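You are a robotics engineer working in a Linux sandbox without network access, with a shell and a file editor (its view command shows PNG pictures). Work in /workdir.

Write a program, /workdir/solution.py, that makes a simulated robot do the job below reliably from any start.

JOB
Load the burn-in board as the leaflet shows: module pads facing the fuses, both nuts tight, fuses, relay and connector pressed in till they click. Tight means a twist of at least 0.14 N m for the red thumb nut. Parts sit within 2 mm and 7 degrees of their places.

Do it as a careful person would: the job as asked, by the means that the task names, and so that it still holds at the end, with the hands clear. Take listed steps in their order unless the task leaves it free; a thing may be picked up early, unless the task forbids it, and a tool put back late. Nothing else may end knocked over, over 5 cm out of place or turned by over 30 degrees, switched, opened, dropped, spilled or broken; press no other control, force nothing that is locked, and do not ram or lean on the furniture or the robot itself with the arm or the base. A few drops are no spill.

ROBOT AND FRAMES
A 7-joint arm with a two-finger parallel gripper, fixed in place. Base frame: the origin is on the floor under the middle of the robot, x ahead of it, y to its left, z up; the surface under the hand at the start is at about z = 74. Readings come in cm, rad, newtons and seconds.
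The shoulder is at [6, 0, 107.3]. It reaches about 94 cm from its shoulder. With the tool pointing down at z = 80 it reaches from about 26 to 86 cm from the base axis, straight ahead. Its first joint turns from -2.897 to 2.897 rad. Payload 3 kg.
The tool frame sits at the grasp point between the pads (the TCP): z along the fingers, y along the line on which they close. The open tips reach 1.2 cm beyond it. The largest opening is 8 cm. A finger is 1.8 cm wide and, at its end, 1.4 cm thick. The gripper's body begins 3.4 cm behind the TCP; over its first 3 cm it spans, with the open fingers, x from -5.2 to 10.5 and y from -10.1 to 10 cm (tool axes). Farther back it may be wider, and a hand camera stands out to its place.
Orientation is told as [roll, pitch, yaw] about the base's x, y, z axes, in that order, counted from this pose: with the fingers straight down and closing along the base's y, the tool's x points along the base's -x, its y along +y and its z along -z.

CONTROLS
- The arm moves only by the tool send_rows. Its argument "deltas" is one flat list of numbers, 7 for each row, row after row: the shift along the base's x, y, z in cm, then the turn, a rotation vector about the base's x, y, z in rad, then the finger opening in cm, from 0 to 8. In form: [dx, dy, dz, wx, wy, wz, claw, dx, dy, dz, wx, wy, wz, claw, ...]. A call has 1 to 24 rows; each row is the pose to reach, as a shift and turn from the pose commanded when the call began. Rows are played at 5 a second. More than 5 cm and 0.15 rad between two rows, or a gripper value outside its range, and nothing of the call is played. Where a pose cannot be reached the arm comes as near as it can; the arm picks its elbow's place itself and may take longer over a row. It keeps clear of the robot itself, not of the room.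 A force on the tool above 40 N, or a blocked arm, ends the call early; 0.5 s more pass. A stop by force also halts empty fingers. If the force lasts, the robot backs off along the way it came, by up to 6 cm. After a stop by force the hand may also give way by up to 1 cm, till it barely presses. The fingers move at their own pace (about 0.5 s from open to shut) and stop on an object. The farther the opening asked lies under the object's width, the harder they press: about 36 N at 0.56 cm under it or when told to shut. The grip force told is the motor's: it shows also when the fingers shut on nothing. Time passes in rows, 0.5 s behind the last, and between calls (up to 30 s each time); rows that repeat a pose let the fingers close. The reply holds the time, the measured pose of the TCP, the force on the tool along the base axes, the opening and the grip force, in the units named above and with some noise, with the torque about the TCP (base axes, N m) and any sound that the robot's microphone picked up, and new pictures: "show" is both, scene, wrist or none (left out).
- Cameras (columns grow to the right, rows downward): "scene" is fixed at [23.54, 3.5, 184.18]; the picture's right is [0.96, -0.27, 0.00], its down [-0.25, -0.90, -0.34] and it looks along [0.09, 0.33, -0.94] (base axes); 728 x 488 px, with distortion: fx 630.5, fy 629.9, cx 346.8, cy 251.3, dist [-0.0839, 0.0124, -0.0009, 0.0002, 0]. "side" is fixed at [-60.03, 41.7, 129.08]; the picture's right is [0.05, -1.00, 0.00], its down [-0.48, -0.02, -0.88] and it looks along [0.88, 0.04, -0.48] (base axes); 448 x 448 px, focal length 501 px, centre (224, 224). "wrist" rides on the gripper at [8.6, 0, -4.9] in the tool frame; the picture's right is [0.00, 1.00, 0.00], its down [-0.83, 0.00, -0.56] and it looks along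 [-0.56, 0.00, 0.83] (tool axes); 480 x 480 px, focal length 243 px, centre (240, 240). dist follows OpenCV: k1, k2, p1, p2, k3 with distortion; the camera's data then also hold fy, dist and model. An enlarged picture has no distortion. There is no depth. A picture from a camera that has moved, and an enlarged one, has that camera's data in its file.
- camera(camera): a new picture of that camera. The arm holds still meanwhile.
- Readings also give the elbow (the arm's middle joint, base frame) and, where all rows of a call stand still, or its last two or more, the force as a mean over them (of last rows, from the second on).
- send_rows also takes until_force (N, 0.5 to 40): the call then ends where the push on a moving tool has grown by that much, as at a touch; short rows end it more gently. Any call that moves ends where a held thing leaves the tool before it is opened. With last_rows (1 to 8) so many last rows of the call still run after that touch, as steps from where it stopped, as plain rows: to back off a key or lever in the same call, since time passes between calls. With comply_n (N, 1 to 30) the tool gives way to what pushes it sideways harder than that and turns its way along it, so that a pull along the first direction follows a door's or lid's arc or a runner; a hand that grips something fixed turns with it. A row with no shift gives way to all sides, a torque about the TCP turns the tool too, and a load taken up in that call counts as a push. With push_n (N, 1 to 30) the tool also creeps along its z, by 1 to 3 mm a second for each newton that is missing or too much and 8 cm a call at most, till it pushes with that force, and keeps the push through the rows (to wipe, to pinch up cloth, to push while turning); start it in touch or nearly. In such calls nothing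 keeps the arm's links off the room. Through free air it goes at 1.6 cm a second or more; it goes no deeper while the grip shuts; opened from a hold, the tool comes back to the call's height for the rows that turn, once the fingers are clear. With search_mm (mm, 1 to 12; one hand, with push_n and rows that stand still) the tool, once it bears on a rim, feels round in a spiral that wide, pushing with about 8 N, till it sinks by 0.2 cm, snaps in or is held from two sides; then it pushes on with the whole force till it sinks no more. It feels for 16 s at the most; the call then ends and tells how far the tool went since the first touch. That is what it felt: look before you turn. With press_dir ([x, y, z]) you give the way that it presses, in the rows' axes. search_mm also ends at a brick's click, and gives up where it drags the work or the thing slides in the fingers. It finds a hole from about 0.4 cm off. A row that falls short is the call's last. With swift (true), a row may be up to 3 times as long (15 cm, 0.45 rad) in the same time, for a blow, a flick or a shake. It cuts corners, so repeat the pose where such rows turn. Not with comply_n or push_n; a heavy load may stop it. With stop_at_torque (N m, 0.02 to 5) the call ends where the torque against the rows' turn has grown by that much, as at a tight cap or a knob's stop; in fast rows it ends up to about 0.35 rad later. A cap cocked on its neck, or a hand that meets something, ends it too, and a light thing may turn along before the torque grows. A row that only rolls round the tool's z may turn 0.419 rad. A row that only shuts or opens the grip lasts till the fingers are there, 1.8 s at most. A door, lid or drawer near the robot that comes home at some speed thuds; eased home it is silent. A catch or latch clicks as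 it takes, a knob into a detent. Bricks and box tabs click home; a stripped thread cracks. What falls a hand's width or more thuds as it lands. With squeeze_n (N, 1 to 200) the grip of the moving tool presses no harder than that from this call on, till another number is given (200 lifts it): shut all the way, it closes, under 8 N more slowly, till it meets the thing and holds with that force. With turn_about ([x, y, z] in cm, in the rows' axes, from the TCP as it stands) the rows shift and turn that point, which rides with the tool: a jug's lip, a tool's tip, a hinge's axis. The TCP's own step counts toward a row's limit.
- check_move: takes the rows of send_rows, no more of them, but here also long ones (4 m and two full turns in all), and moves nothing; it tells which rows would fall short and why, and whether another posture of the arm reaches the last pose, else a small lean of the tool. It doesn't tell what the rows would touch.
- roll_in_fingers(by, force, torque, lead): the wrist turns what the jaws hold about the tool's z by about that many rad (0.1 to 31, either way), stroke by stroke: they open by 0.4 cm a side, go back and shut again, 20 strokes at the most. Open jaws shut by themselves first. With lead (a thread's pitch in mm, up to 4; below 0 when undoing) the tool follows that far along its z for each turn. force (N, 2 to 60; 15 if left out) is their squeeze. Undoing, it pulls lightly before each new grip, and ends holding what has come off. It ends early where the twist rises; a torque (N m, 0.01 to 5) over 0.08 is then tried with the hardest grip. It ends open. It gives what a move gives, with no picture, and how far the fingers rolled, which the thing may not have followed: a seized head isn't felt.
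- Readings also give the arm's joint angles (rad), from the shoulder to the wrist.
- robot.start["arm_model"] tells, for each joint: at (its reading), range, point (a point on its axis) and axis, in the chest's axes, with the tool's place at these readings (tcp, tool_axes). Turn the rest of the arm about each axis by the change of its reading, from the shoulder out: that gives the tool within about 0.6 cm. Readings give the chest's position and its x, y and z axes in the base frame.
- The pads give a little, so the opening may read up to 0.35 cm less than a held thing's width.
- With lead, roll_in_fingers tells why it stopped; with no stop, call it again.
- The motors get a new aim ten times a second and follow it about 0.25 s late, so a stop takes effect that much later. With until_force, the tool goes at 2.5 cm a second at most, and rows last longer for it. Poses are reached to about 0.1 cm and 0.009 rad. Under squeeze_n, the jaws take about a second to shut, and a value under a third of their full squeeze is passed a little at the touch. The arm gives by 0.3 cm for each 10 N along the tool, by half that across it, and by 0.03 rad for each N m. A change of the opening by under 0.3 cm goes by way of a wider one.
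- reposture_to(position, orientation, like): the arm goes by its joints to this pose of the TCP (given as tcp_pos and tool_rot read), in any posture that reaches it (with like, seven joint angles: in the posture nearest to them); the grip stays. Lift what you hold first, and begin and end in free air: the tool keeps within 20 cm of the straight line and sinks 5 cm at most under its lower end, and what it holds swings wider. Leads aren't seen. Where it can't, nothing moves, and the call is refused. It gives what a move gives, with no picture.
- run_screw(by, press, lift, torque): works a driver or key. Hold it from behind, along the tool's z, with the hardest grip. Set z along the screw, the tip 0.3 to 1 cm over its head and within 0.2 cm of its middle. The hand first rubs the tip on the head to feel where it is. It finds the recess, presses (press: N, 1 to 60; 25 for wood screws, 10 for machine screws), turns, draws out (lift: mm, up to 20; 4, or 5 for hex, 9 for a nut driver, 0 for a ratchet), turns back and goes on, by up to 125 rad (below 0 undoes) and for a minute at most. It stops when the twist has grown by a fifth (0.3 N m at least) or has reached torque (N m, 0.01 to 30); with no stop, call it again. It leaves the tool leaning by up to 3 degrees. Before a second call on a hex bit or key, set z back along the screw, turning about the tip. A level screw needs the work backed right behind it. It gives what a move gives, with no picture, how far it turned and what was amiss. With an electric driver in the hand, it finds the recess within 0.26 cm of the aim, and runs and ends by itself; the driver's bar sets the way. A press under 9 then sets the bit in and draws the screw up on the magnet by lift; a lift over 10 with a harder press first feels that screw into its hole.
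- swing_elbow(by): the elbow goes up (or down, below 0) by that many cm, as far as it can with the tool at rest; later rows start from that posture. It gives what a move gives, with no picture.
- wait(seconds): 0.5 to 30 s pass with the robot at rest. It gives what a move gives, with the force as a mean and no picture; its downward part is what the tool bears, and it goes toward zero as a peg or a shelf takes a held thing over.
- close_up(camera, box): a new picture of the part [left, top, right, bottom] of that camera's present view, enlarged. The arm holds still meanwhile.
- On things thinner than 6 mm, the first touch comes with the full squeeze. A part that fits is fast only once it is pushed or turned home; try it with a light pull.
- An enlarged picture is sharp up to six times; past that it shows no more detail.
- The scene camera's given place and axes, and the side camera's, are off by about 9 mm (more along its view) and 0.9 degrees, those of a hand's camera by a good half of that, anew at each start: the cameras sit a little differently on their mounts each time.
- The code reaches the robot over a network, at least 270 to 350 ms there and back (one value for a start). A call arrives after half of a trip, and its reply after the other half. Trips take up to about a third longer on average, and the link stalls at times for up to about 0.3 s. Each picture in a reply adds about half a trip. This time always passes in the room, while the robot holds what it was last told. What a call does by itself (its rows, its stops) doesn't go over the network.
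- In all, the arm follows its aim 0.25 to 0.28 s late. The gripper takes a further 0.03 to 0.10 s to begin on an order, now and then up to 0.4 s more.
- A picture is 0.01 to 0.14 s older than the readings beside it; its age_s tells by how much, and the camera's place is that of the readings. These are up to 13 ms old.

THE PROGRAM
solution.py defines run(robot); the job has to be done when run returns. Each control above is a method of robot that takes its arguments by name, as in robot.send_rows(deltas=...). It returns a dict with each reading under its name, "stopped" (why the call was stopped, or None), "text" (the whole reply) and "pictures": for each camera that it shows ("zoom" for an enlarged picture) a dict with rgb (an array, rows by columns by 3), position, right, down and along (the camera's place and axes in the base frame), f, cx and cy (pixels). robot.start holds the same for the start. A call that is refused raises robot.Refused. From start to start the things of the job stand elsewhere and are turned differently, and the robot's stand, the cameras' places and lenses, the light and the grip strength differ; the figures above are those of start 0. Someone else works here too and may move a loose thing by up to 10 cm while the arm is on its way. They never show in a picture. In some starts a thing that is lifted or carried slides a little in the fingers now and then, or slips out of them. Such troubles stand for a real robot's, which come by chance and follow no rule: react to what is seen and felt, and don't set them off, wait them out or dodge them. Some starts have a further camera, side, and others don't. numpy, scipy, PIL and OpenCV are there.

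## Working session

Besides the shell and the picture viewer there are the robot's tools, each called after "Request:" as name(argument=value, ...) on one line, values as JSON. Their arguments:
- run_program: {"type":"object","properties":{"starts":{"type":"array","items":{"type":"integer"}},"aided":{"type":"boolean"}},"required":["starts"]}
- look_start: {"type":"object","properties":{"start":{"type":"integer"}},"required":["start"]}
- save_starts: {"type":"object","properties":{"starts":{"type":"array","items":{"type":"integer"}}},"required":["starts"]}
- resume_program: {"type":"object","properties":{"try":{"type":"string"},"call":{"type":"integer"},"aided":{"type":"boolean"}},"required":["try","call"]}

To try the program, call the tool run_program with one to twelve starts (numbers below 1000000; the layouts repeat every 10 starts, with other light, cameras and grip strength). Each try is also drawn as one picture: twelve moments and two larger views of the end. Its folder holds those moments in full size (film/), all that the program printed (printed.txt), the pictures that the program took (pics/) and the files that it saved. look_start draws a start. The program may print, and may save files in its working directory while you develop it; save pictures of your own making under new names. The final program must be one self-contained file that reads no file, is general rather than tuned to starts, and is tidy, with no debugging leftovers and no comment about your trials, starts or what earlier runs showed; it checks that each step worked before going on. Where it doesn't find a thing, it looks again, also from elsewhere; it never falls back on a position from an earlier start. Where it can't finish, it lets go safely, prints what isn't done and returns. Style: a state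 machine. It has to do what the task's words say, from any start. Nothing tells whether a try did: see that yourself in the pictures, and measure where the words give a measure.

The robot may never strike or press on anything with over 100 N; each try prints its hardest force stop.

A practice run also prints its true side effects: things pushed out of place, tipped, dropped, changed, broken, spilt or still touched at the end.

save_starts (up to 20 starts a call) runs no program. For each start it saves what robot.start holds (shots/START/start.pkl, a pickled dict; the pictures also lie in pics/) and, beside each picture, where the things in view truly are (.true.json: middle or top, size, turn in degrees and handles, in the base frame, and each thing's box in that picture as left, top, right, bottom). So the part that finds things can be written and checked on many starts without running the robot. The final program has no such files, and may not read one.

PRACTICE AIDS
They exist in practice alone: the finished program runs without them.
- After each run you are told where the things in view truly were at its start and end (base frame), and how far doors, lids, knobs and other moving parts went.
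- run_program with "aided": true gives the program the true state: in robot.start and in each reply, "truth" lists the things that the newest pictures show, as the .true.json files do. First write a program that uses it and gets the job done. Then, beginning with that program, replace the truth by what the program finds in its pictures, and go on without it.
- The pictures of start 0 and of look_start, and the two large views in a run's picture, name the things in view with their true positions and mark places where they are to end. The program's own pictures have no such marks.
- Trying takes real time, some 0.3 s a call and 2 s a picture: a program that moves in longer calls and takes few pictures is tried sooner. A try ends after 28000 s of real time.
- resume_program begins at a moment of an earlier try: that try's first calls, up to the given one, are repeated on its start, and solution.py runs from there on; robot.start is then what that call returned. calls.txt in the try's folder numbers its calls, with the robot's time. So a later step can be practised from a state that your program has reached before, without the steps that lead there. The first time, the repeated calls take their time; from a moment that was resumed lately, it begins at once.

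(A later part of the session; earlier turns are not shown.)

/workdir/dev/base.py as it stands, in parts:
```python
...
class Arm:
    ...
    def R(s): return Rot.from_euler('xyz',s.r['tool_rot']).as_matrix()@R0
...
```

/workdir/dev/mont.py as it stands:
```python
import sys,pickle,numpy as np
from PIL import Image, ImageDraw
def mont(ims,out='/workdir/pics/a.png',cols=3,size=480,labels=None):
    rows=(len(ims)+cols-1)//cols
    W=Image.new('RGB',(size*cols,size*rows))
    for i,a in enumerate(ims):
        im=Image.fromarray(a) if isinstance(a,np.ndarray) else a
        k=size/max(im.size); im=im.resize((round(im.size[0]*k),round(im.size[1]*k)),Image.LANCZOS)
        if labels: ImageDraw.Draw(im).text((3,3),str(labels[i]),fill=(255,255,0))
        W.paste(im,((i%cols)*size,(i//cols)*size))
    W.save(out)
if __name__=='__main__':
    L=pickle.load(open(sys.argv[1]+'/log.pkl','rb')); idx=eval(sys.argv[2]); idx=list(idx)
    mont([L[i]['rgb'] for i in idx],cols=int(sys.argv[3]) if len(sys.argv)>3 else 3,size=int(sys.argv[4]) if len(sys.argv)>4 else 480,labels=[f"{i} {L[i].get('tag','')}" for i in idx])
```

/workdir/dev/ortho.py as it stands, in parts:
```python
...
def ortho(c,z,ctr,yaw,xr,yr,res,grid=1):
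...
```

View /workdir/pics/a.png

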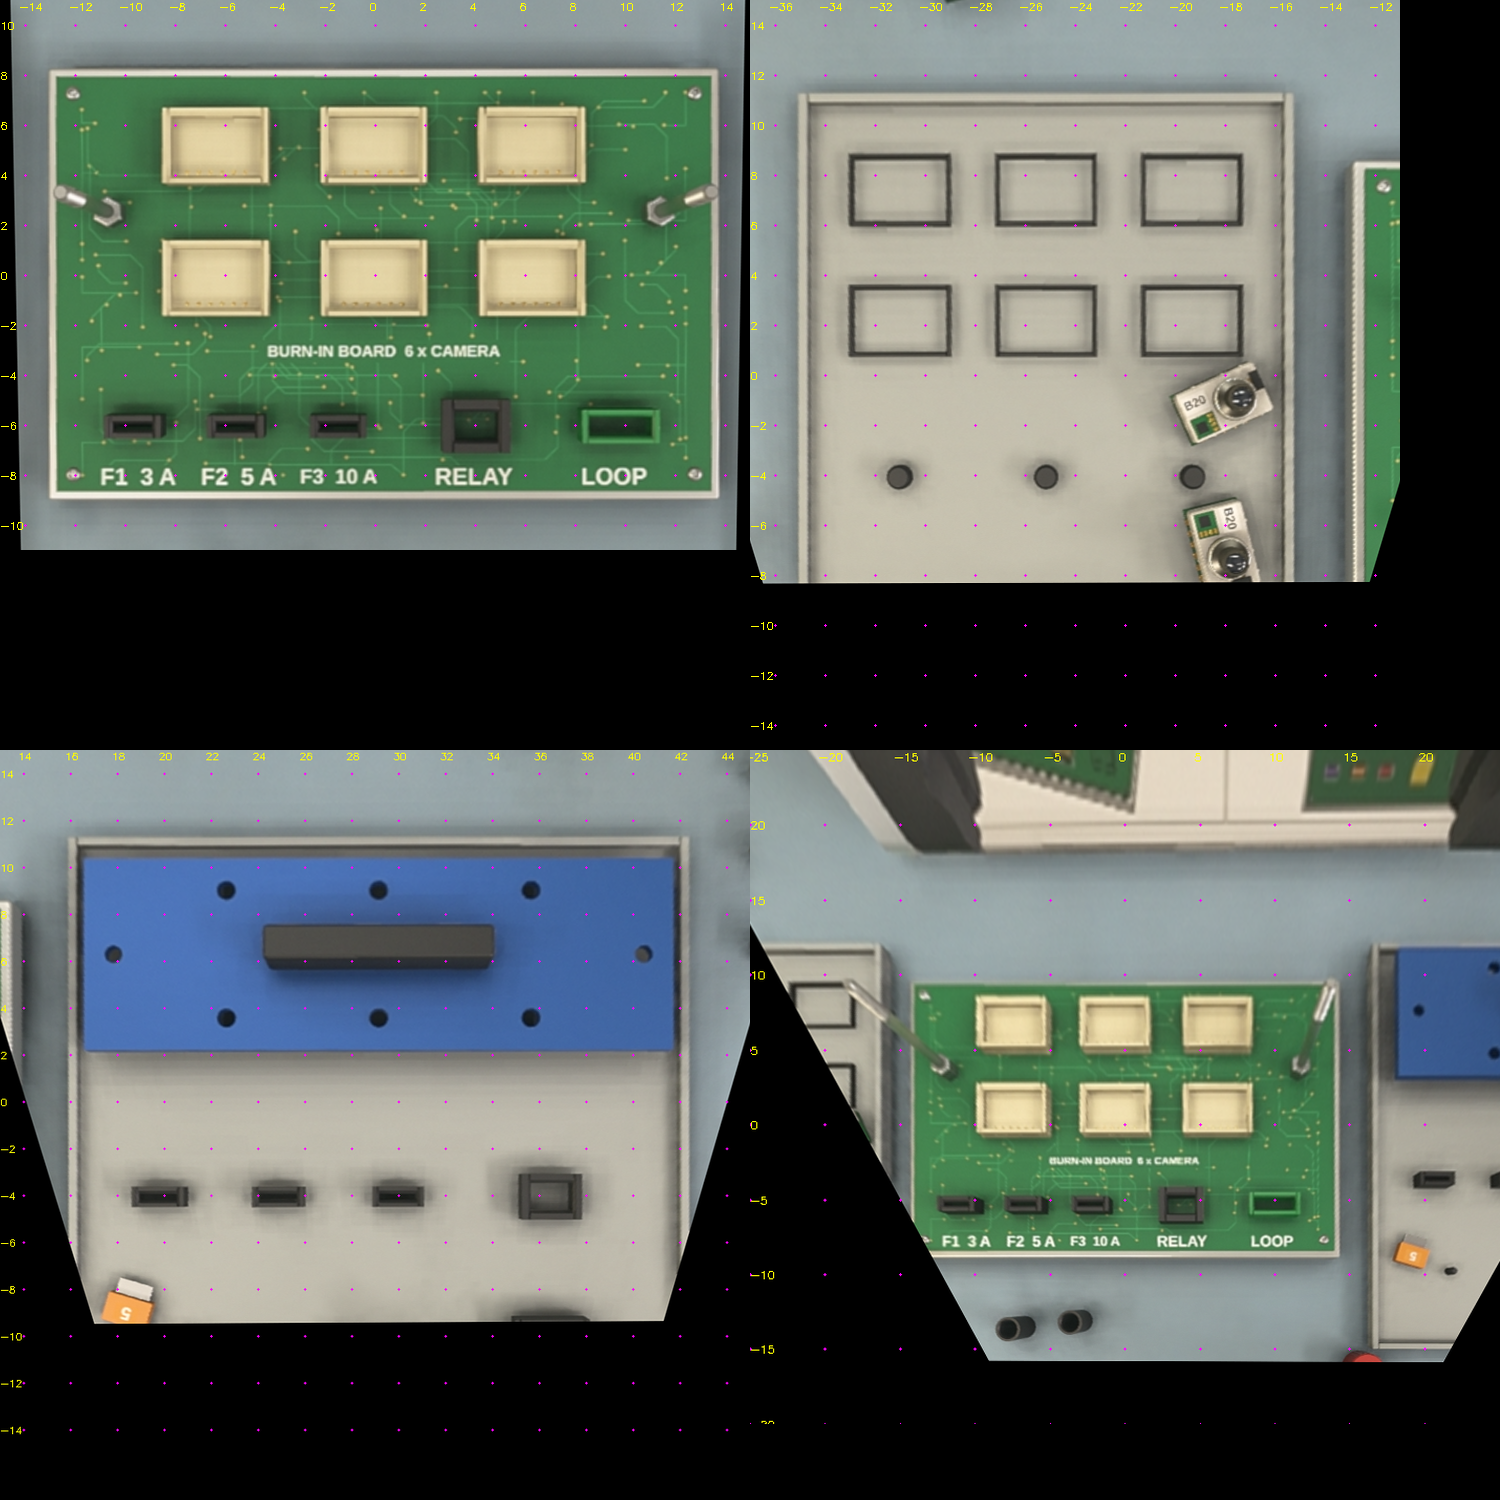

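```bash
cd /workdir
python3 - <<'E'
import pickle,numpy as np,cv2,json,sys
sys.path.insert(0,'dev'); from mont import mont
ims=[]
for s in range(20):
    st=pickle.load(open(f'shots/{s}/start.pkl','rb')); out=[]
    for cam in ('wrist','scene'):
        im=st['pictures'][cam]['rgb']; f=im.astype(float); r,g,b=f[...,0],f[...,1],f[...,2]
        tab=(b>r*1.05)&(g>r*1.03)&(b<r*1.7)&(g>70)
        gr=(g>r*1.4)&(g>b*1.25)&(g>50)
        out.append(f"{cam} table {np.median(f[tab],0)} n{tab.mean():.2f} green {np.median(f[gr],0) if gr.any() else None}")
    print(s,*out); ims.append(st['pictures']['wrist']['rgb'])
mont(ims,cols=5,size=260)
E
```

```text
0 wrist table [128. 147. 159.] n0.37 green [ 52. 102.  68.] scene table [120. 132. 140.] n0.41 green [ 58. 104.  70.]
1 wrist table [149. 161. 159.] n0.17 green [ 64. 118.  71.] scene table [157. 174. 179.] n0.25 green [ 73. 129.  85.]
2 wrist table [130. 142. 143.] n0.21 green [ 57. 108.  65.] scene table [146. 158. 158.] n0.39 green [ 72. 128.  79.]
3 wrist table [117. 136. 142.] n0.40 green [ 53. 103.  68.] scene table [117. 133. 137.] n0.27 green [51. 98. 63.]
4 wrist table [126. 142. 158.] n0.44 green [ 63. 118.  83.] scene table [143. 159. 168.] n0.28 green [ 64. 122.  81.]
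5 wrist table [116. 135. 145.] n0.23 green [ 55. 111.  73.] scene table [113. 132. 141.] n0.47 green [ 56. 107.  74.]
6 wrist table [138. 148. 153.] n0.42 green [ 70. 120.  78.] scene table [161. 173. 177.] n0.29 green [ 74. 138.  87.]
7 wrist table [122. 142. 151.] n0.30 green [ 52. 108.  71.] scene table [117. 132. 142.] n0.40 green [ 55. 104.  71.]
8 wrist table [114. 130. 141.] n0.29 green [ 59. 114.  77.] scene table [ 94. 110. 119.] n0.53 green [44. 88. 60.]
9 wrist table [130. 143. 148.] n0.27 green [ 59. 110.  72.] scene table [120. 130. 135.] n0.27 green [52. 97. 61.]
10 wrist table [126. 143. 154.] n0.38 green [ 64. 121.  82.] scene table [145. 162. 170.] n0.34 green [ 64. 122.  81.]
11 wrist table [118. 132. 135.] n0.51 green [50. 97. 62.] scene table [137. 155. 159.] n0.20 green [ 65. 113.  76.]
12 wrist table [132. 152. 163.] n0.60 green [ 58. 116.  80.] scene table [138. 152. 157.] n0.40 green [ 62. 116.  75.]
13 wrist table [153. 167. 172.] n0.27 green [ 73. 131.  88.] scene table [128. 140. 143.] n0.27 green [ 55. 103.  66.]
14 wrist table [145. 159. 162.] n0.46 green [ 62. 116.  72.] scene table [134. 152. 154.] n0.22 green [ 57. 105.  66.]
15 wrist table [124. 138. 142.] n0.29 green [ 56. 104.  66.] scene table [125. 142. 146.] n0.20 green [ 54. 100.  65.]
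16 wrist table [118. 133. 135.] n0.37 green [49. 95. 60.] scene table [105. 118. 120.] n0.26 green [43. 86. 52.]
17 wrist table [135. 154. 163.] n0.21 green [ 63. 120.  79.] scene table [122. 141. 155.] n0.44 green [ 53. 105.  71.]
18 wrist table [103. 117. 130.] n0.44 green [51. 97. 69.] scene table [123. 139. 149.] n0.38 green [ 57. 109.  74.]
19 wrist table [130. 150. 159.] n0.44 green [ 67. 124.  85.] scene table [126. 143. 154.] n0.25 green [ 57. 106.  72.]
```

View /workdir/pics/a.png

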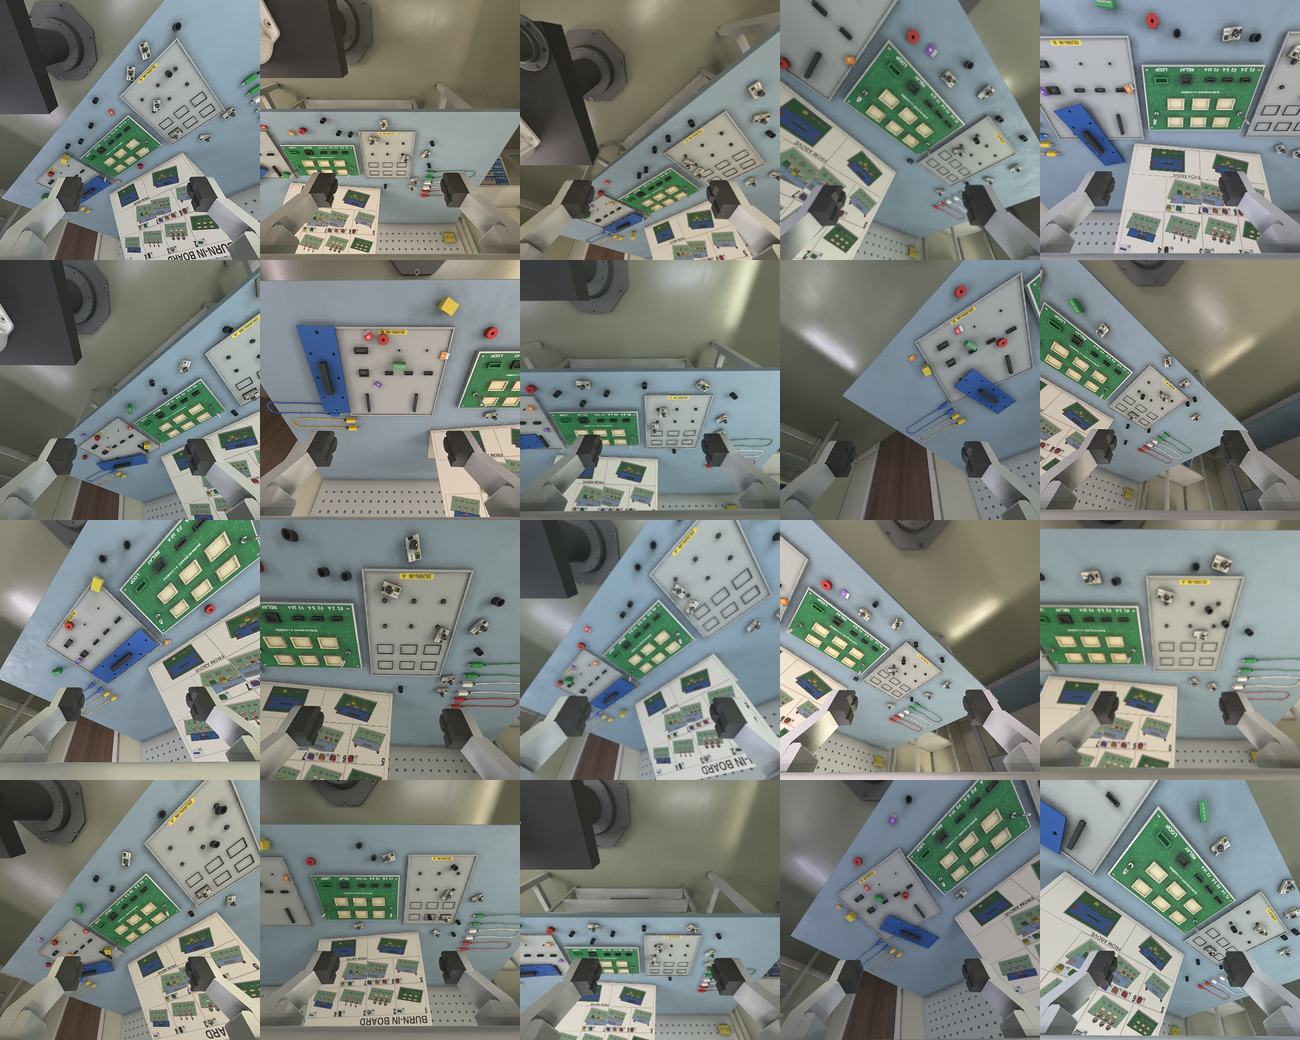

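```bash
cd /workdir; mkdir -p src; cat > src/10_geometry.py <<'E'
"""Load the burn-in board: modules, hoods, plate, nuts, fuses, relay and connector.

Lengths are in cm, angles in rad, forces in N.  The hand camera is calibrated on the board and
the fingers; every part is then found by fitting a small solid model to close-ups, checked in the
hand, set in by feel and checked in its place.  The job runs as a state machine (class Job).
"""
from collections import namedtuple

import cv2
import numpy as np
from scipy.optimize import least_squares
from scipy.spatial.transform import Rotation

# ------------------------------------------------------------------------------------ geometry

EX, EY, EZ = np.eye(3)
DEG = np.pi / 180


def turn(vector):
    """The rotation matrix of a rotation vector."""
    return cv2.Rodrigues(np.asarray(vector, float))[0]


def turn_vector(rot):
    return Rotation.from_matrix(rot).as_rotvec()


def unit(vector):
    return vector / np.maximum(np.linalg.norm(vector, axis=-1, keepdims=True), 1e-9)


def angle_between(a, b):
    return float(np.arccos(np.clip(unit(a) @ unit(b), -1, 1)))


def align(a, b):
    """The smallest rotation that takes direction a to direction b."""
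    return turn(unit(np.cross(a, b)) * angle_between(a, b))


def heading(vector):
    return float(np.arctan2(vector[1], vector[0]))


def ramp(value, zero, one):
    return np.clip((value - zero) / (one - zero), 0, 1)


class Pose:
    """A rigid transform; `pose @ x` takes another pose, a point or rows of points."""

    def __init__(self, pos=(0, 0, 0), rot=None):
        self.pos = np.array(pos, float)
        self.rot = np.eye(3) if rot is None else np.array(rot, float)

    def __matmul__(self, other):
        if isinstance(other, Pose):
            return Pose(self.pos + self.rot @ other.pos, self.rot @ other.rot)
        return np.asarray(other, float) @ self.rot.T + self.pos

    @property
    def inv(self):
        return Pose(-self.pos @ self.rot, self.rot.T)

    def shifted(self, shift):
        return Pose(self.pos + shift, self.rot)

    def raised(self, height):
        return self.shifted(EZ * height)

    def nudged(self, step):
        """Shifted by step[:3] and turned about its own origin by step[3:], in the outer axes."""
        return Pose(self.pos + step[:3], turn(step[3:6]) @ self.rot)

    def step_to(self, other):
        return np.r_[other.pos - self.pos, turn_vector(other.rot @ self.rot.T)]


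def flat_pose(x, y, z, yaw=0.0):
    return Pose((x, y, z), turn(EZ * yaw))


Piece = namedtuple("Piece", "colour x y half_x half_y low high round")


def box(colour, x, y, size_x, size_y, low, high):
    return Piece(colour, x, y, size_x / 2, size_y / 2, low, high, False)


def rod(colour, x, y, diameter, low, high):
    return Piece(colour, x, y, diameter / 2, diameter / 2, low, high, True)


class Shape:
    """A rigid thing made of upright boxes and rods, each of one colour."""

    SIDES = 32

    def __init__(self, *pieces):
        self.pieces = pieces
        self.corners, self.planes, edges, faces = [], [], [], []
        for piece in pieces:
            ring = self._ring(piece)
            low = np.c_[ring, np.full(len(ring), piece.low)]
            high = np.c_[ring, np.full(len(ring), piece.high)]
            next_low, next_high = np.roll(low, -1, 0), np.roll(high, -1, 0)
            side = unit(np.cross(next_low - low, EZ))
            up = np.tile(EZ, (len(ring), 1))
            edges += [np.stack(ends, 1) for ends in ((low, next_low), (high, next_high), (low, high))]
            faces += [np.stack(pair, 1) for pair in ((side, -up), (side, up), (side, np.roll(side, 1, 0)))]
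            self.corners.append(np.r_[low, high])
            self.planes.append((np.r_[side, [EZ, -EZ]], np.r_[(side * low).sum(1), piece.high, -piece.low]))
        self.edges, self.faces = np.concatenate(edges), np.concatenate(faces)
        self.points = np.concatenate(self.corners)
        self.middle = (self.points.min(0) + self.points.max(0)) / 2
        self.radius = np.linalg.norm(self.points - self.middle, axis=1).max()

    def _ring(self, piece):
        if piece.round:
            around = np.arange(self.SIDES) * 2 * np.pi / self.SIDES
            ring = np.c_[np.cos(around), np.sin(around)]
        else:
            ring = np.array([(1, -1), (1, 1), (-1, 1), (-1, -1)])
        return ring * (piece.half_x, piece.half_y) + (piece.x, piece.y)

    def contour(self, eye, spacing):
        """Evenly spaced (edge, fraction) samples of the pieces' outlines as seen from eye."""
        facing = np.einsum("efk,ek->ef", self.faces, eye - self.edges[:, 0]) > 0
        edges = np.flatnonzero(facing[:, 0] != facing[:, 1])
        lengths = np.linalg.norm(self.edges[edges, 1] - self.edges[edges, 0], axis=1)
        ends = np.cumsum(lengths)
        along = np.arange(spacing / 2, ends[-1], spacing)
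        which = np.searchsorted(ends, along)
        return edges[which], 1 - (ends[which] - along) / lengths[which]

    def on_edges(self, edges, fractions):
        start, end = self.edges[edges, 0], self.edges[edges, 1]
        return start + (end - start) * fractions[:, None]

    def cast(self, eye, rays):
        """For each ray the distance to the first piece that it meets, and that piece's colour."""
        nearest = np.full(len(rays), np.inf)
        colours = np.full(len(rays), "", object)
        for piece, (normals, offsets) in zip(self.pieces, self.planes):
            slope = rays @ normals.T
            slope[np.abs(slope) < 1e-9] = 1e-9
            crossing = (offsets - normals @ eye) / slope
            enter = np.where(slope < 0, crossing, 0).max(1)
            leave = np.where(slope > 0, crossing, np.inf).min(1)
            first = (enter < leave) & (enter < nearest)
            nearest[first], colours[first] = enter[first], piece.colour
        return nearest, colours

    def distance(self, points):
        """How far the points, in the shape's own frame, lie outside it (below 0 inside)."""
        nearest = np.full(len(points), np.inf)
        for piece in self.pieces:
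            dx, dy = np.abs(points[:, 0] - piece.x), np.abs(points[:, 1] - piece.y)
            dz = np.maximum(piece.low - points[:, 2], points[:, 2] - piece.high)
            if piece.round:
                gaps = np.c_[np.hypot(dx, dy) - piece.half_x, dz]
            else:
                gaps = np.c_[dx - piece.half_x, dy - piece.half_y, dz]
            outside = np.linalg.norm(np.maximum(gaps, 0), axis=1)
            nearest = np.minimum(nearest, outside + np.minimum(gaps.max(1), 0))
        return nearest


E
cat > src/30_vision.py <<'E'
# -------------------------------------------------------------------------------------- vision

# Hue, its half width (both in degrees) and the least saturation of each paint.
PAINTS = {"red": (2, 15, 0.4), "orange": (27, 12, 0.4), "yellow": (50, 13, 0.42), "green": (132, 32, 0.26),
          "blue": (219, 18, 0.38), "purple": (278, 28, 0.26)}


def likeness(colour, rgb):
    """How well each pixel matches a named colour, from 0 to 1."""
    red, green, blue = np.moveaxis(np.asarray(rgb, np.float32), -1, 0)
    value = np.maximum(np.maximum(red, green), blue)
    a, b = red - (green + blue) / 2, (green - blue) * np.float32(0.866)
    chroma = np.hypot(a, b)
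    saturation = chroma / (value + 10)
    if colour in PAINTS:
        hue, width, least = PAINTS[colour]
        off = np.abs((np.degrees(np.arctan2(b, a)) - hue + 180) % 360 - 180)
        return ramp(off, width + 3, width - 3) * ramp(saturation, least - 0.07, least + 0.07)
    if colour == "black":
        return ramp(value, 110, 70) * ramp(chroma, 30, 18)
    if colour == "white":
        return ramp(value, 70, 200) * ramp(saturation, 0.3, 0.2) * ramp(a, -14, -2)
    if colour == "cream":
        return ramp(value, 70, 130) * ramp(a, -5, 12)
    if colour == "grey":
        return ramp(value, 60, 100) * ramp(saturation, 0.3, 0.2) * ramp(a / (value + 10), -0.07, -0.02)
    return np.zeros(value.shape, np.float32)


class View:
    """A picture and the camera that took it; `mount` corrects the place that was told."""

    def __init__(self, picture, told=None, mount=None, gain=1.0):
        axes = np.array([picture["right"], picture["down"], picture["along"]]).T
        self.told = told or Pose(picture["position"], Rotation.from_matrix(axes).as_matrix())
        self.pose = self.told @ (mount or Pose())
        self.focal = np.array([picture["f"], picture.get("fy", picture["f"])])
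        self.centre = np.array([picture["cx"], picture["cy"]]) - 0.5
        self.bend = np.array(picture.get("dist", (0, 0)))[:2]
        self.rgb = (picture["rgb"] * gain).astype(np.float32)
        self.size = np.array(self.rgb.shape[1::-1])
        self.blockers = []

    def project(self, points, pose=None):
        local = (pose or self.pose).inv @ points
        flat = local[..., :2] / np.maximum(local[..., 2:], 1e-3)
        if self.bend.any():
            square = np.minimum((flat ** 2).sum(-1, keepdims=True), 1.0)
            flat = flat * (1 + self.bend[0] * square + self.bend[1] * square ** 2)
        return flat * self.focal + self.centre

    def rays(self, pixels):
        flat = (np.atleast_2d(pixels) - self.centre) / self.focal
        return unit(np.c_[flat, np.ones(len(flat))] @ self.pose.rot.T)

    def at_height(self, pixel, z):
        ray = self.rays(pixel)[0]
        return self.pose.pos + ray * (z - self.pose.pos[2]) / min(ray[2], -1e-3)

    def scale(self, point):
        """Pixels per cm at a point."""
        return self.focal[0] / max((self.pose.inv @ point)[2], 1.0)

    def shows(self, pixels, margin=0):
        return ((pixels >= margin) & (pixels <= self.size - 1 - margin)).all(-1)

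    def sample(self, pixels):
        return cv2.remap(self.rgb, pixels.astype(np.float32), None, cv2.INTER_LINEAR,
                         borderMode=cv2.BORDER_REPLICATE)

    def cast(self, things, pixels):
        """The distance and colour of what each pixel should show of the (shape, pose) things."""
        rays = self.rays(pixels)
        nearest, colours = np.full(len(rays), np.inf), np.full(len(rays), "", object)
        for shape, pose in things:
            distance, colour = shape.cast(pose.inv @ self.pose.pos, rays @ pose.rot)
            first = distance < nearest
            nearest[first], colours[first] = distance[first], colour[first]
        return nearest, colours


Outline = namedtuple("Outline", "edges fractions points normals offsets weights expected")


def find_outline(view, shape, pose, reach):
    """Pair points on the shape's visible outline with the colour edges within reach (cm) of them."""
    scale = view.scale(pose @ shape.middle)
    spacing = max(4 / scale, shape.radius / 40)
    edges, fractions = shape.contour(pose.inv @ view.pose.pos, spacing)
    points = shape.on_edges(edges, fractions)
    pixels = view.project(pose @ points)
    seen = view.shows(pixels, 6)
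    edges, fractions, points, pixels = edges[seen], fractions[seen], points[seen], pixels[seen]
    tangents = unit(view.project(pose @ shape.on_edges(edges, fractions + 0.01)) - pixels)
    normals = np.c_[-tangents[:, 1], tangents[:, 0]]

    distance = np.linalg.norm(pose @ points - view.pose.pos, axis=1)
    things = [(shape, pose), *view.blockers]
    near_a, side_a = view.cast(things, pixels - 1.5 * normals)
    near_b, side_b = view.cast(things, pixels + 1.5 * normals)
    seen = (side_a != side_b) & (np.maximum(near_a, near_b) > distance - 0.15)
    for side in (-4, 0, 4):
        seen &= view.cast(view.blockers, pixels + side * normals)[0] > distance - 0.05
    edges, fractions, points, pixels, normals, side_a, side_b = (
        values[seen] for values in (edges, fractions, points, pixels, normals, side_a, side_b))
    if not seen.any():
        return Outline(edges, fractions, points, normals, np.zeros(0), np.zeros(0), 0)

    span, depth = int(np.ceil(max(reach * scale, 2))), 3
    steps = np.arange(-span - depth, span + depth + 1)
    profile = view.sample(pixels[:, None] + steps[:, None] * normals[:, None])
    match = np.zeros(profile.shape[:2], np.float32)
    for colour in {*side_a, *side_b}:
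        sign = (side_a == colour).astype(np.float32) - (side_b == colour)
        match += sign[:, None] * likeness(colour, profile)
    drop = cv2.filter2D(match, -1, np.float32([[1] * depth + [0] + [-1] * depth]) / depth)
    slope = np.linalg.norm(np.gradient(profile, axis=1), axis=2)
    merit = np.minimum(drop, 1) * np.minimum(slope / 25, 1) ** 0.5 * (1 - 0.3 * (steps / (span + depth)) ** 2)
    best = merit[:, depth:-depth].argmax(1) + depth
    rows = np.arange(len(best))
    window = best[:, None] + np.arange(-2, 3)
    mass = slope[rows[:, None], window] ** 2 + 1e-6
    shift = (mass * steps[window]).sum(1) / mass.sum(1)
    offsets = (pixels * normals).sum(1) + shift
    weights = ramp(merit[rows, best], 0.08, 0.4)
    return Outline(edges, fractions, points, normals, offsets, weights, len(points))


def misfit(view, outline, pose, camera=None):
    """The signed distances, in cm at the thing, between a posed outline and its edges."""
    pixels = view.project(pose @ outline.points, camera)
    return ((pixels * outline.normals).sum(1) - outline.offsets) / view.scale(pose.pos)


def solve(residuals, count, weights, softness):
    """A few robust Gauss-Newton steps on `count` unknowns that start at zero."""
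    x = np.zeros(count)
    for _ in range(3):
        now = residuals(x)
        slopes = np.array([residuals(x + step) - now for step in np.eye(count) * 1e-4]).T / 1e-4
        weighted = slopes.T * (weights / (1 + (now / softness) ** 2))
        x = x - np.linalg.solve(weighted @ slopes + 1e-2 * np.eye(count), weighted @ now)
    return x


FREE = np.eye(6)
LEVEL = FREE[[0, 1, 2, 5]]
SLIDING = FREE[[0, 1, 5]]


def fit(views, shape, pose, freedom=FREE, reaches=(0.3, 0.2, 0.12, 0.07, 0.05)):
    """Refine a pose along the given freedoms; also gives the share of the outline that agrees."""
    share = 0.0
    for reach in reaches:
        outlines = [find_outline(view, shape, pose, reach) for view in views]
        weights = np.concatenate([outline.weights for outline in outlines])
        if weights.sum() < 8:
            return pose, 0.0

        def residuals(x, start=pose, outlines=outlines):
            moved = start.nudged(x @ freedom)
            return np.concatenate([misfit(view, line, moved) for view, line in zip(views, outlines)])

        x = solve(residuals, len(freedom), weights, reach / 3)
        slack = max(0.035, 1.2 / min(view.scale(pose.pos) for view in views))
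        share = float(np.mean((np.abs(residuals(x)) < slack) & (weights > 0.2)))
        pose = pose.nudged(x @ freedom)
    return pose, share


E
cat > dev/common.py <<'E'
import sys,pickle,glob,numpy as np,cv2
sys.path.insert(0,'/workdir/dev')
from mont import mont
for _f in sorted(glob.glob('/workdir/src/*.py')): exec(compile(open(_f).read(),_f,'exec'),globals())
np.set_printoptions(precision=3,suppress=True,linewidth=160)
def draw(view,things,reach=None,col=(255,0,255)):
    im=np.clip(view.rgb,0,255).astype('u1').copy()
    for shape,pose in things:
        o=find_outline(view,shape,pose,reach or 0.05)
        for p,w in zip(view.project(pose@o.points),o.weights): cv2.circle(im,tuple(int(round(a*8)) for a in p),6,col if w>0.2 else (0,255,255),-1,cv2.LINE_AA,3)
    return im
def pfit(views_poses,make,params,free,reaches=(0.3,0.2,0.1,0.07,0.05,0.05),freedom=LEVEL):
    """views_poses: list of [views,pose]; fits named params and poses"""
    params=dict(params); nf=len(freedom)
    for reach in reaches:
        shape=make(**params)
        O=[[find_outline(v,shape,p,reach) for v in vs] for vs,p in views_poses]
        w=np.concatenate([o.weights for os in O for o in os])
        def res(x):
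            s=make(**{**params,**{k:params[k]+x[i] for i,k in enumerate(free)}}); out=[]
            for j,((vs,p),os) in enumerate(zip(views_poses,O)):
                q=p.nudged(x[len(free)+nf*j:len(free)+nf*j+nf]@freedom)
                out+=[misfit(v,o._replace(points=s.on_edges(o.edges,o.fractions)),q) for v,o in zip(vs,os)]
            return np.concatenate(out)
        x=solve(res,len(free)+nf*len(views_poses),w,reach/3); r=res(x)
        for i,k in enumerate(free): params[k]+=x[i]
        for j,vp in enumerate(views_poses): vp[1]=vp[1].nudged(x[len(free)+nf*j:len(free)+nf*j+nf]@freedom)
    print({k:round(float(params[k]),3) for k in free},'med',np.median(abs(r[w>.2])).round(4),'share',np.mean((abs(r)<.035)&(w>.2)).round(2),[(p.pos,round(heading(p.rot[:,0])/DEG,2)) for _,p in views_poses][:3])
    return params
E
cat > dev/meas.py <<'E'
from common import *
import ortho
L4=pickle.load(open('runs/004_start2/log.pkl','rb')); L5=pickle.load(open('runs/005_start2/log.pkl','rb'))
def V(c):
    p,R=ortho.pose(c); return View(c,Pose(p,R))
for c in L5[:23:2]:
    d=c['position']-c['p']-c['R']@[8.6,0,-4.96]; print(np.round(d*10,1),end='')
print()
def board(px=6.2,x0=-0.3,y1=0.25,y2=5.35,sx=4.2,sy=3.0,sh=0.6,f1=-9.6,f2=-5.7,f3=-1.7,fy=-5.6,fx=2.1,fw=0.85,fh=0.8,rx=3.5,rw=2.5,rd=2.0,rh=0.8,W=26,D=16.6):
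    return Shape(box('green',0,0,W,D,-0.2,0),*[box('cream',x0+i*px,y,sx,sy,0,sh) for i in(-1,0,1) for y in (y1,y2)],*[box('black',x,fy,fx,fw,0,fh) for x in(f1,f2,f3)],box('black',rx,fy,rw,rd,0,rh))
B=flat_pose(31.8,43.6,75.4,-np.pi/4)@Pose((0.35,-0.33,0))
vp=[[[V(c) for c in L4[:9]+L5[:15]],B]]
import inspect
def defaults(f): return {k:v.default for k,v in inspect.signature(f).parameters.items()}
P=pfit(vp,board,defaults(board),list(defaults(board))); B=vp[0][1]
ims=[draw(vp[0][0][i],[(board(**P),B)]) for i in (1,13)]
def module(bx=3.4,by=2.2,ph=0.3,wx=3.3,wy=2.1,wh=1.2,lx=0.3,ld=1.0,top=2.6,rd=1.6,rh=1.6,gx=-1.1,gy=-0.5,gw=0.95,gd=0.85,gh=1.25,cx=1.5,cy=0.35,cw=0.35,cd=0.8,ch=1.4):
    return Shape(box('green',0,0,bx,by,0,ph),box('white',0,0,wx,wy,ph,wh),rod('black',lx,0,ld,rh,top),rod('metal',lx,0,rd,wh,rh),box('green',gx,gy,gw,gd,wh,gh),box('black',cx,cy,cw,cd,wh,ch))
vp=[[[V(c) for c in L4[12:16]],flat_pose(-1.3,67.1,74,-78*DEG)]]
P=pfit(vp,module,defaults(module),list(defaults(module)),freedom=SLIDING)
ims+=[draw(v,[(module(**P),vp[0][1])]) for v in vp[0][0]]
def hood(d=1.45,h=1.8): return Shape(rod('black',0,0,d,0,h))
vp=[[[V(c) for c in L4[16:18]],flat_pose(4.9,45,74)]]; pfit(vp,hood,defaults(hood),['d','h'],freedom=FREE[:3])
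def nut(d=2.2,h=1.4): return Shape(rod('red',0,0,d,0,h))
vp=[[[V(c) for c in L4[18:20]],flat_pose(31.3,21.2,74)]]; pfit(vp,nut,defaults(nut),['d','h'],freedom=FREE[:3])
def fuse(w=1.9,t=0.5,h=1.2,bw=1.4,bl=0.7,bt=0.1): return Shape(box('purple',0,0,w,t,0,h),box('metal',0,0,bw,bt,-bl,0))
vp=[[[V(c) for c in L4[20:23]],flat_pose(41.3,15.6,74.75,-21*DEG)@Pose((0,0.25,0),turn(EX*np.pi/2))]]; P=pfit(vp,fuse,defaults(fuse),['w','t','h'],freedom=FREE); print(vp[0][1].rot)
ims+=[draw(v,[(fuse(**P),vp[0][1])]) for v in vp[0][0][::2]]
pickle.dump((B.pos,B.rot,vp[0][1].pos,vp[0][1].rot),open('dev/B.pkl','wb'))
mont(ims,cols=4,size=400)
E
python3 dev/meas.py
```

```text
[-0.4  0.2  0. ][-0.1  0.   0.2][-0.3  0.3 -0.2][-0.1  0.1 -0.1][-0.4  0.2 -0.1][-0.3  0.4 -0.2][-0.4  0.4 -0.1][-0.1  0.4  0. ][-0.3  0.5  0. ][-0.4  0.3  0.1][-0.3  0.  -0.2][-0.3  0.1  0.1]
{'px': 6.21, 'x0': -0.4, 'y1': 0.206, 'y2': 5.419, 'sx': 4.128, 'sy': 2.925, 'sh': 0.69, 'f1': -9.808, 'f2': -5.81, 'f3': -1.804, 'fy': -5.607, 'fx': 2.208, 'fw': 0.892, 'fh': 0.87, 'rx': 3.604, 'rw': 2.663, 'rd': 2.075, 'rh': 0.798, 'W': 26.195, 'D': 16.59} med 0.0091 share 0.94 [(array([31.807, 43.133, 75.424]), -44.97)]
{'bx': 3.389, 'by': 2.163, 'ph': 0.288, 'wx': 3.255, 'wy': 2.027, 'wh': 1.136, 'lx': 0.356, 'ld': 1.414, 'top': 2.377, 'rd': 1.488, 'rh': 1.614, 'gx': -1.055, 'gy': -0.492, 'gw': 0.971, 'gd': 0.828, 'gh': 1.186, 'cx': 1.426, 'cy': 0.289, 'cw': 0.353, 'cd': 0.776, 'ch': 1.289} med 0.01 share 0.78 [(array([-1.278, 67.107, 74.   ]), -78.04)]
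{'d': 1.504, 'h': 1.777} med 0.004 share 0.92 [(array([ 4.849, 44.951, 74.005]), 0.0)]
{'d': 2.205, 'h': 1.262} med 0.0075 share 0.93 [(array([31.339, 21.22 , 74.117]), 0.0)]
{'w': 1.891, 't': 0.43, 'h': 1.237} med 0.006 share 0.67 [(array([41.394, 15.823, 74.78 ]), -21.09)]
[[ 0.933 -0.006 -0.36 ]
 [-0.36  -0.009 -0.933]
 [ 0.002  1.    -0.011]]
```

View /workdir/pics/a.png

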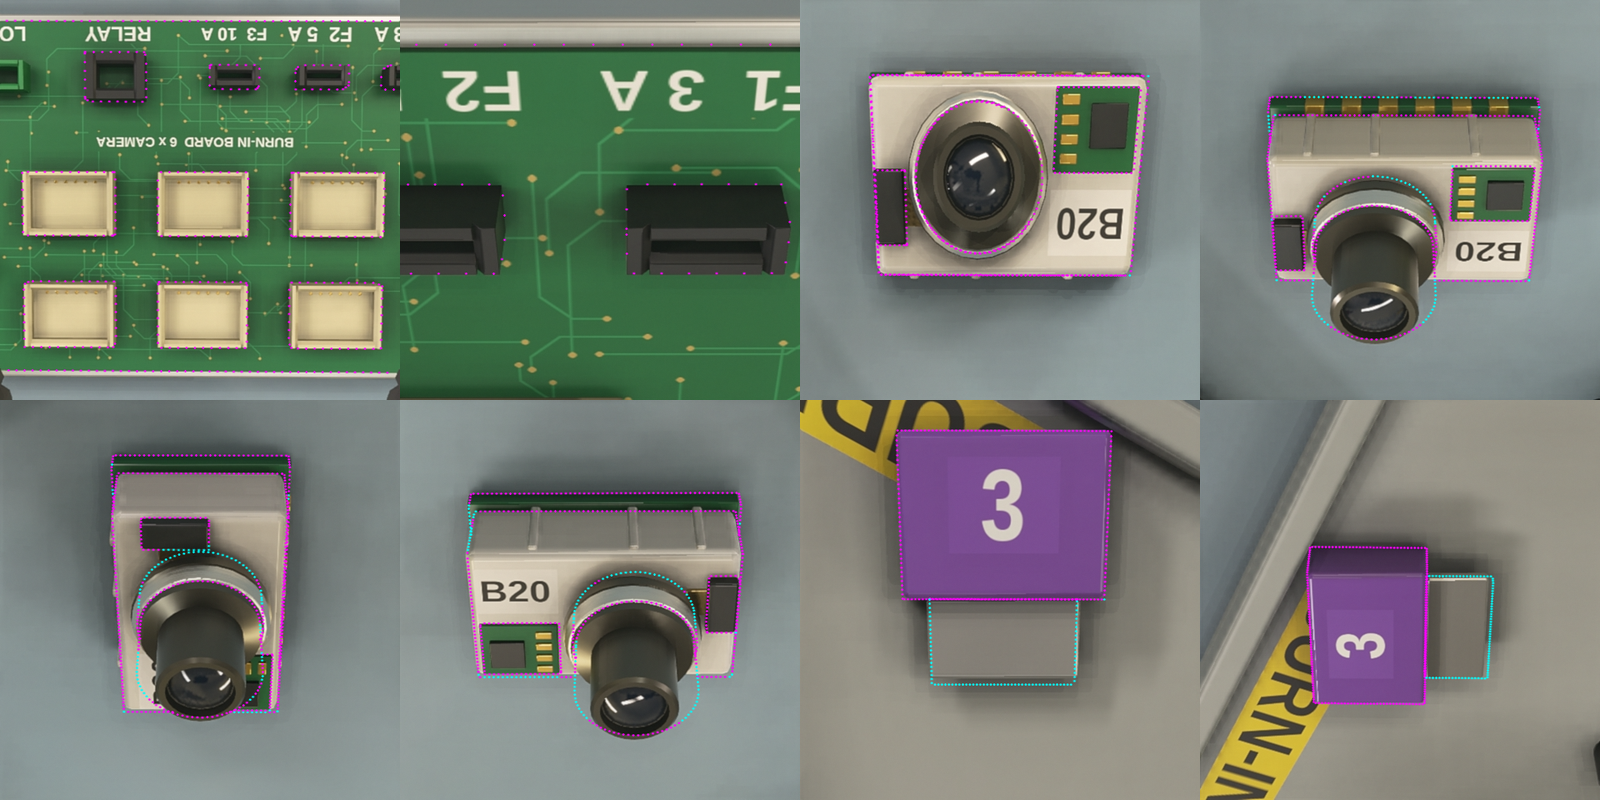

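```bash
cd /workdir
cat >> dev/common.py <<'E'
import inspect
def defaults(f): return {k:v.default for k,v in inspect.signature(f).parameters.items()}
E
cat > dev/meas2.py <<'E'
import common
from common import *
import ortho
src=open('src/30_vision.py').read().replace("    slope = np.linalg.norm(np.gradient(profile, axis=1), axis=2)\n","    slope = np.linalg.norm(np.gradient(profile, axis=1), axis=2)\n    anyc=np.array([a.startswith('any') or b.startswith('any') for a,b in zip(side_a,side_b)]); drop[anyc]=np.minimum(slope[anyc]/15,1)\n")
exec(src,common.__dict__)
L4=pickle.load(open('runs/004_start2/log.pkl','rb')); L5=pickle.load(open('runs/005_start2/log.pkl','rb'))
def V(c):
    p,R=ortho.pose(c); return View(c,Pose(p,R))
b=pickle.load(open('dev/B.pkl','rb')); B=Pose(b[0],b[1]); FU=Pose(b[2],b[3]); ims=[]
NONE=np.zeros((0,6))
def go(f,views,pose,freedom,free=None,show=(0,),**k):
    vp=[[[V(c) if isinstance(c,dict) else c for c in views],pose]]; print(f.__name__,end=' '); P=pfit(vp,f,defaults(f),free or list(defaults(f)),freedom=freedom,**k)
    ims.extend(draw(vp[0][0][i],[(f(**P),vp[0][1])]) for i in show); return vp[0][1]
def lens(lx=0.4,ld=1.0,top=2.6,rd=1.62,r0=1.45,r1=1.62,cd=1.42,c1=1.68):
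    return Shape(box('green',0,0,3.39,2.17,0,.29),box('white',0,0,3.26,2.03,.29,1.15),rod('black',lx,0,ld,c1,top),rod('black',lx,0,cd,r1,c1),rod('white',lx,0,rd,r0,r1),rod('black',lx,0,rd,1.15,r0))
go(lens,L4[12:16],flat_pose(-1.278,67.107,74,-78*DEG),SLIDING,reaches=(.12,.1,.07,.05),show=(1,))
def blade(bw=1.38,bl=0.62,bt=0.08): return Shape(box('purple',0,0,1.89,.43,0,1.237),box('any',0,0,bw,bt,-bl,0))
go(blade,L4[20:23],FU,FREE,reaches=(.12,.07,.05),show=())
def corners(v,px,z): return np.array([v.at_height(np.array(p)*1.2,z) for p in px])
v=V(L4[23]); c=corners(v,[(36,100),(283,0),(309,140),(82,231)],76.9); print(c, np.linalg.norm(c-np.roll(c,1,0),axis=1))
m=c.mean(0); yaw=heading(c[2]-c[3])
def conn(w=2.8,d=1.3,h0=0.7,h=2.4,pw=2.3,pd=0.8): return Shape(box('green',0,0,w,d,h0,h),box('green',0,0,pw,pd,0,h0))
go(conn,L4[23:26],flat_pose(m[0],m[1],74.5,yaw),SLIDING,reaches=(.4,.3,.3,.2,.1,.07,.05),show=(1,2))
v=V(L4[27]); c=corners(v,[(8,212),(183,188),(216,345),(62,361)],76.9); print(c, np.linalg.norm(c-np.roll(c,1,0),axis=1))
m=c.mean(0); yaw=heading(c[2]-c[1])
def relay(w=2.2,d=1.7,h0=0.7,h=2.8,pw=1.4,pd=1.0): return Shape(box('yellow',0,0,w,d,h0,h),box('black',0,0,pw,pd,0,h0))
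go(relay,L4[26:29]+L5[21:22],flat_pose(m[0],m[1],74,yaw),SLIDING,reaches=(.5,.4,.3,.3,.2,.1,.07,.05),show=(1,3))
def loop(x=9.2,y=-5.6,w=2.95,d=1.35,h=0.8): return Shape(box('any',x,y,w,d,0,h))
go(loop,L5[9:12],B,NONE,reaches=(.15,.1,.07,.05),show=(1,))
def stud(x=10.8,y=2.8,d=0.6,h=5.4): return Shape(rod('any',x,y,d,1.5,h))
go(stud,L5[13:15],B,NONE,reaches=(.3,.15,.1,.07,.05),show=(0,))
def plate(w=24,d=7.8,t=0.5,hw=9,hd=1.3,h=2.2,hx=6.2,hy=2.6,D=0.8,sx=10.8,S=0.75):
    return Shape(box('blue',0,0,w,d,0,t),box('black',0,0,hw,hd,t,h),*[rod('any',i*hx,j*hy,D,t,t+.001) for i in(-1,0,1) for j in(-1,1)],*[rod('any',i*sx,0,S,t,t+.001) for i in(-1,1)])
go(plate,L5[18:23],flat_pose(56.6,27.2,75.4,-45*DEG),SLIDING,show=(1,))
# pads in tool frame
def pv(c):
    v=V(c); return View(c,Pose(c['p'],c['R']).inv@v.pose)
for i in (10,11):
    g=L4[i]['width']/2; print(g)
    def pads(x=0,w=1.8,t=0.95,z0=-0.7,z1=1.1,g=g): return Shape(*[box('black',x,s*(g+t/2),w,t,z0,z1) for s in(-1,1)])
    go(pads,[pv(L4[i])],Pose(),NONE,free=['t','z0','z1','w']+(['g'] if i==10 else []),show=(0,))
mont(ims,cols=4,size=380)
E
python3 dev/meas2.py
```

```text
lens {'lx': 0.346, 'ld': 0.992, 'top': 2.611, 'rd': 1.596, 'r0': 1.433, 'r1': 1.652, 'cd': 1.478, 'c1': 1.714} med 0.0106 share 0.82 [(array([-1.278, 67.108, 74.   ]), -78.03)]
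blade {'bw': 1.428, 'bl': 0.638, 'bt': 0.041} med 0.0071 share 0.93 [(array([41.397, 15.825, 74.786]), -21.19)]
[[45.582 10.941 76.9  ]
 [46.268 13.849 76.9  ]
 [47.54  13.568 76.9  ]
 [46.924 10.667 76.9  ]] [1.37  2.988 1.302 2.965]
conn {'w': 2.95, 'd': 1.363, 'h0': 0.855, 'h': 2.587, 'pw': 2.363, 'pd': 0.632} med 0.011 share 0.77 [(array([46.567, 12.232, 74.5  ]), 77.7)]
[[68.615 30.325 76.9  ]
 [69.293 32.226 76.9  ]
 [71.777 31.253 76.9  ]
 [71.059 29.377 76.9  ]] [2.622 2.018 2.668 2.008]
relay {'w': 2.542, 'd': 1.917, 'h0': 0.735, 'h': 3.19, 'pw': 1.568, 'pd': 1.546} med 0.0136 share 0.78 [(array([69.941, 30.943, 74.   ]), -21.32)]
loop {'x': 9.201, 'y': -5.603, 'w': 2.997, 'd': 1.284, 'h': 0.908} med 0.008 share 0.85 [(array([31.807, 43.133, 75.424]), -44.97)]
stud {'x': 10.798, 'y': 2.822, 'd': 0.584, 'h': 5.468} med 0.0103 share 0.79 [(array([31.807, 43.133, 75.424]), -44.97)]
plate {'w': 24.063, 'd': 7.774, 't': 0.502, 'hw': 8.888, 'hd': 1.28, 'h': 2.109, 'hx': 6.206, 'hy': 2.604, 'D': 0.755, 'sx': 10.81, 'S': 0.684} med 0.0144 share 0.77 [(array([56.565, 27.166, 75.4  ]), -44.99)]
1.02
pads {'t': 0.931, 'z0': -0.433, 'z1': 0.833, 'w': 2.268, 'g': 0.976} med 0.009 share 0.77 [(array([0., 0., 0.]), 0.0)]
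0.0
pads {'t': 0.761, 'z0': -0.256, 'z1': 0.516, 'w': 3.169} med 0.0078 share 0.81 [(array([0., 0., 0.]), 0.0)]
```

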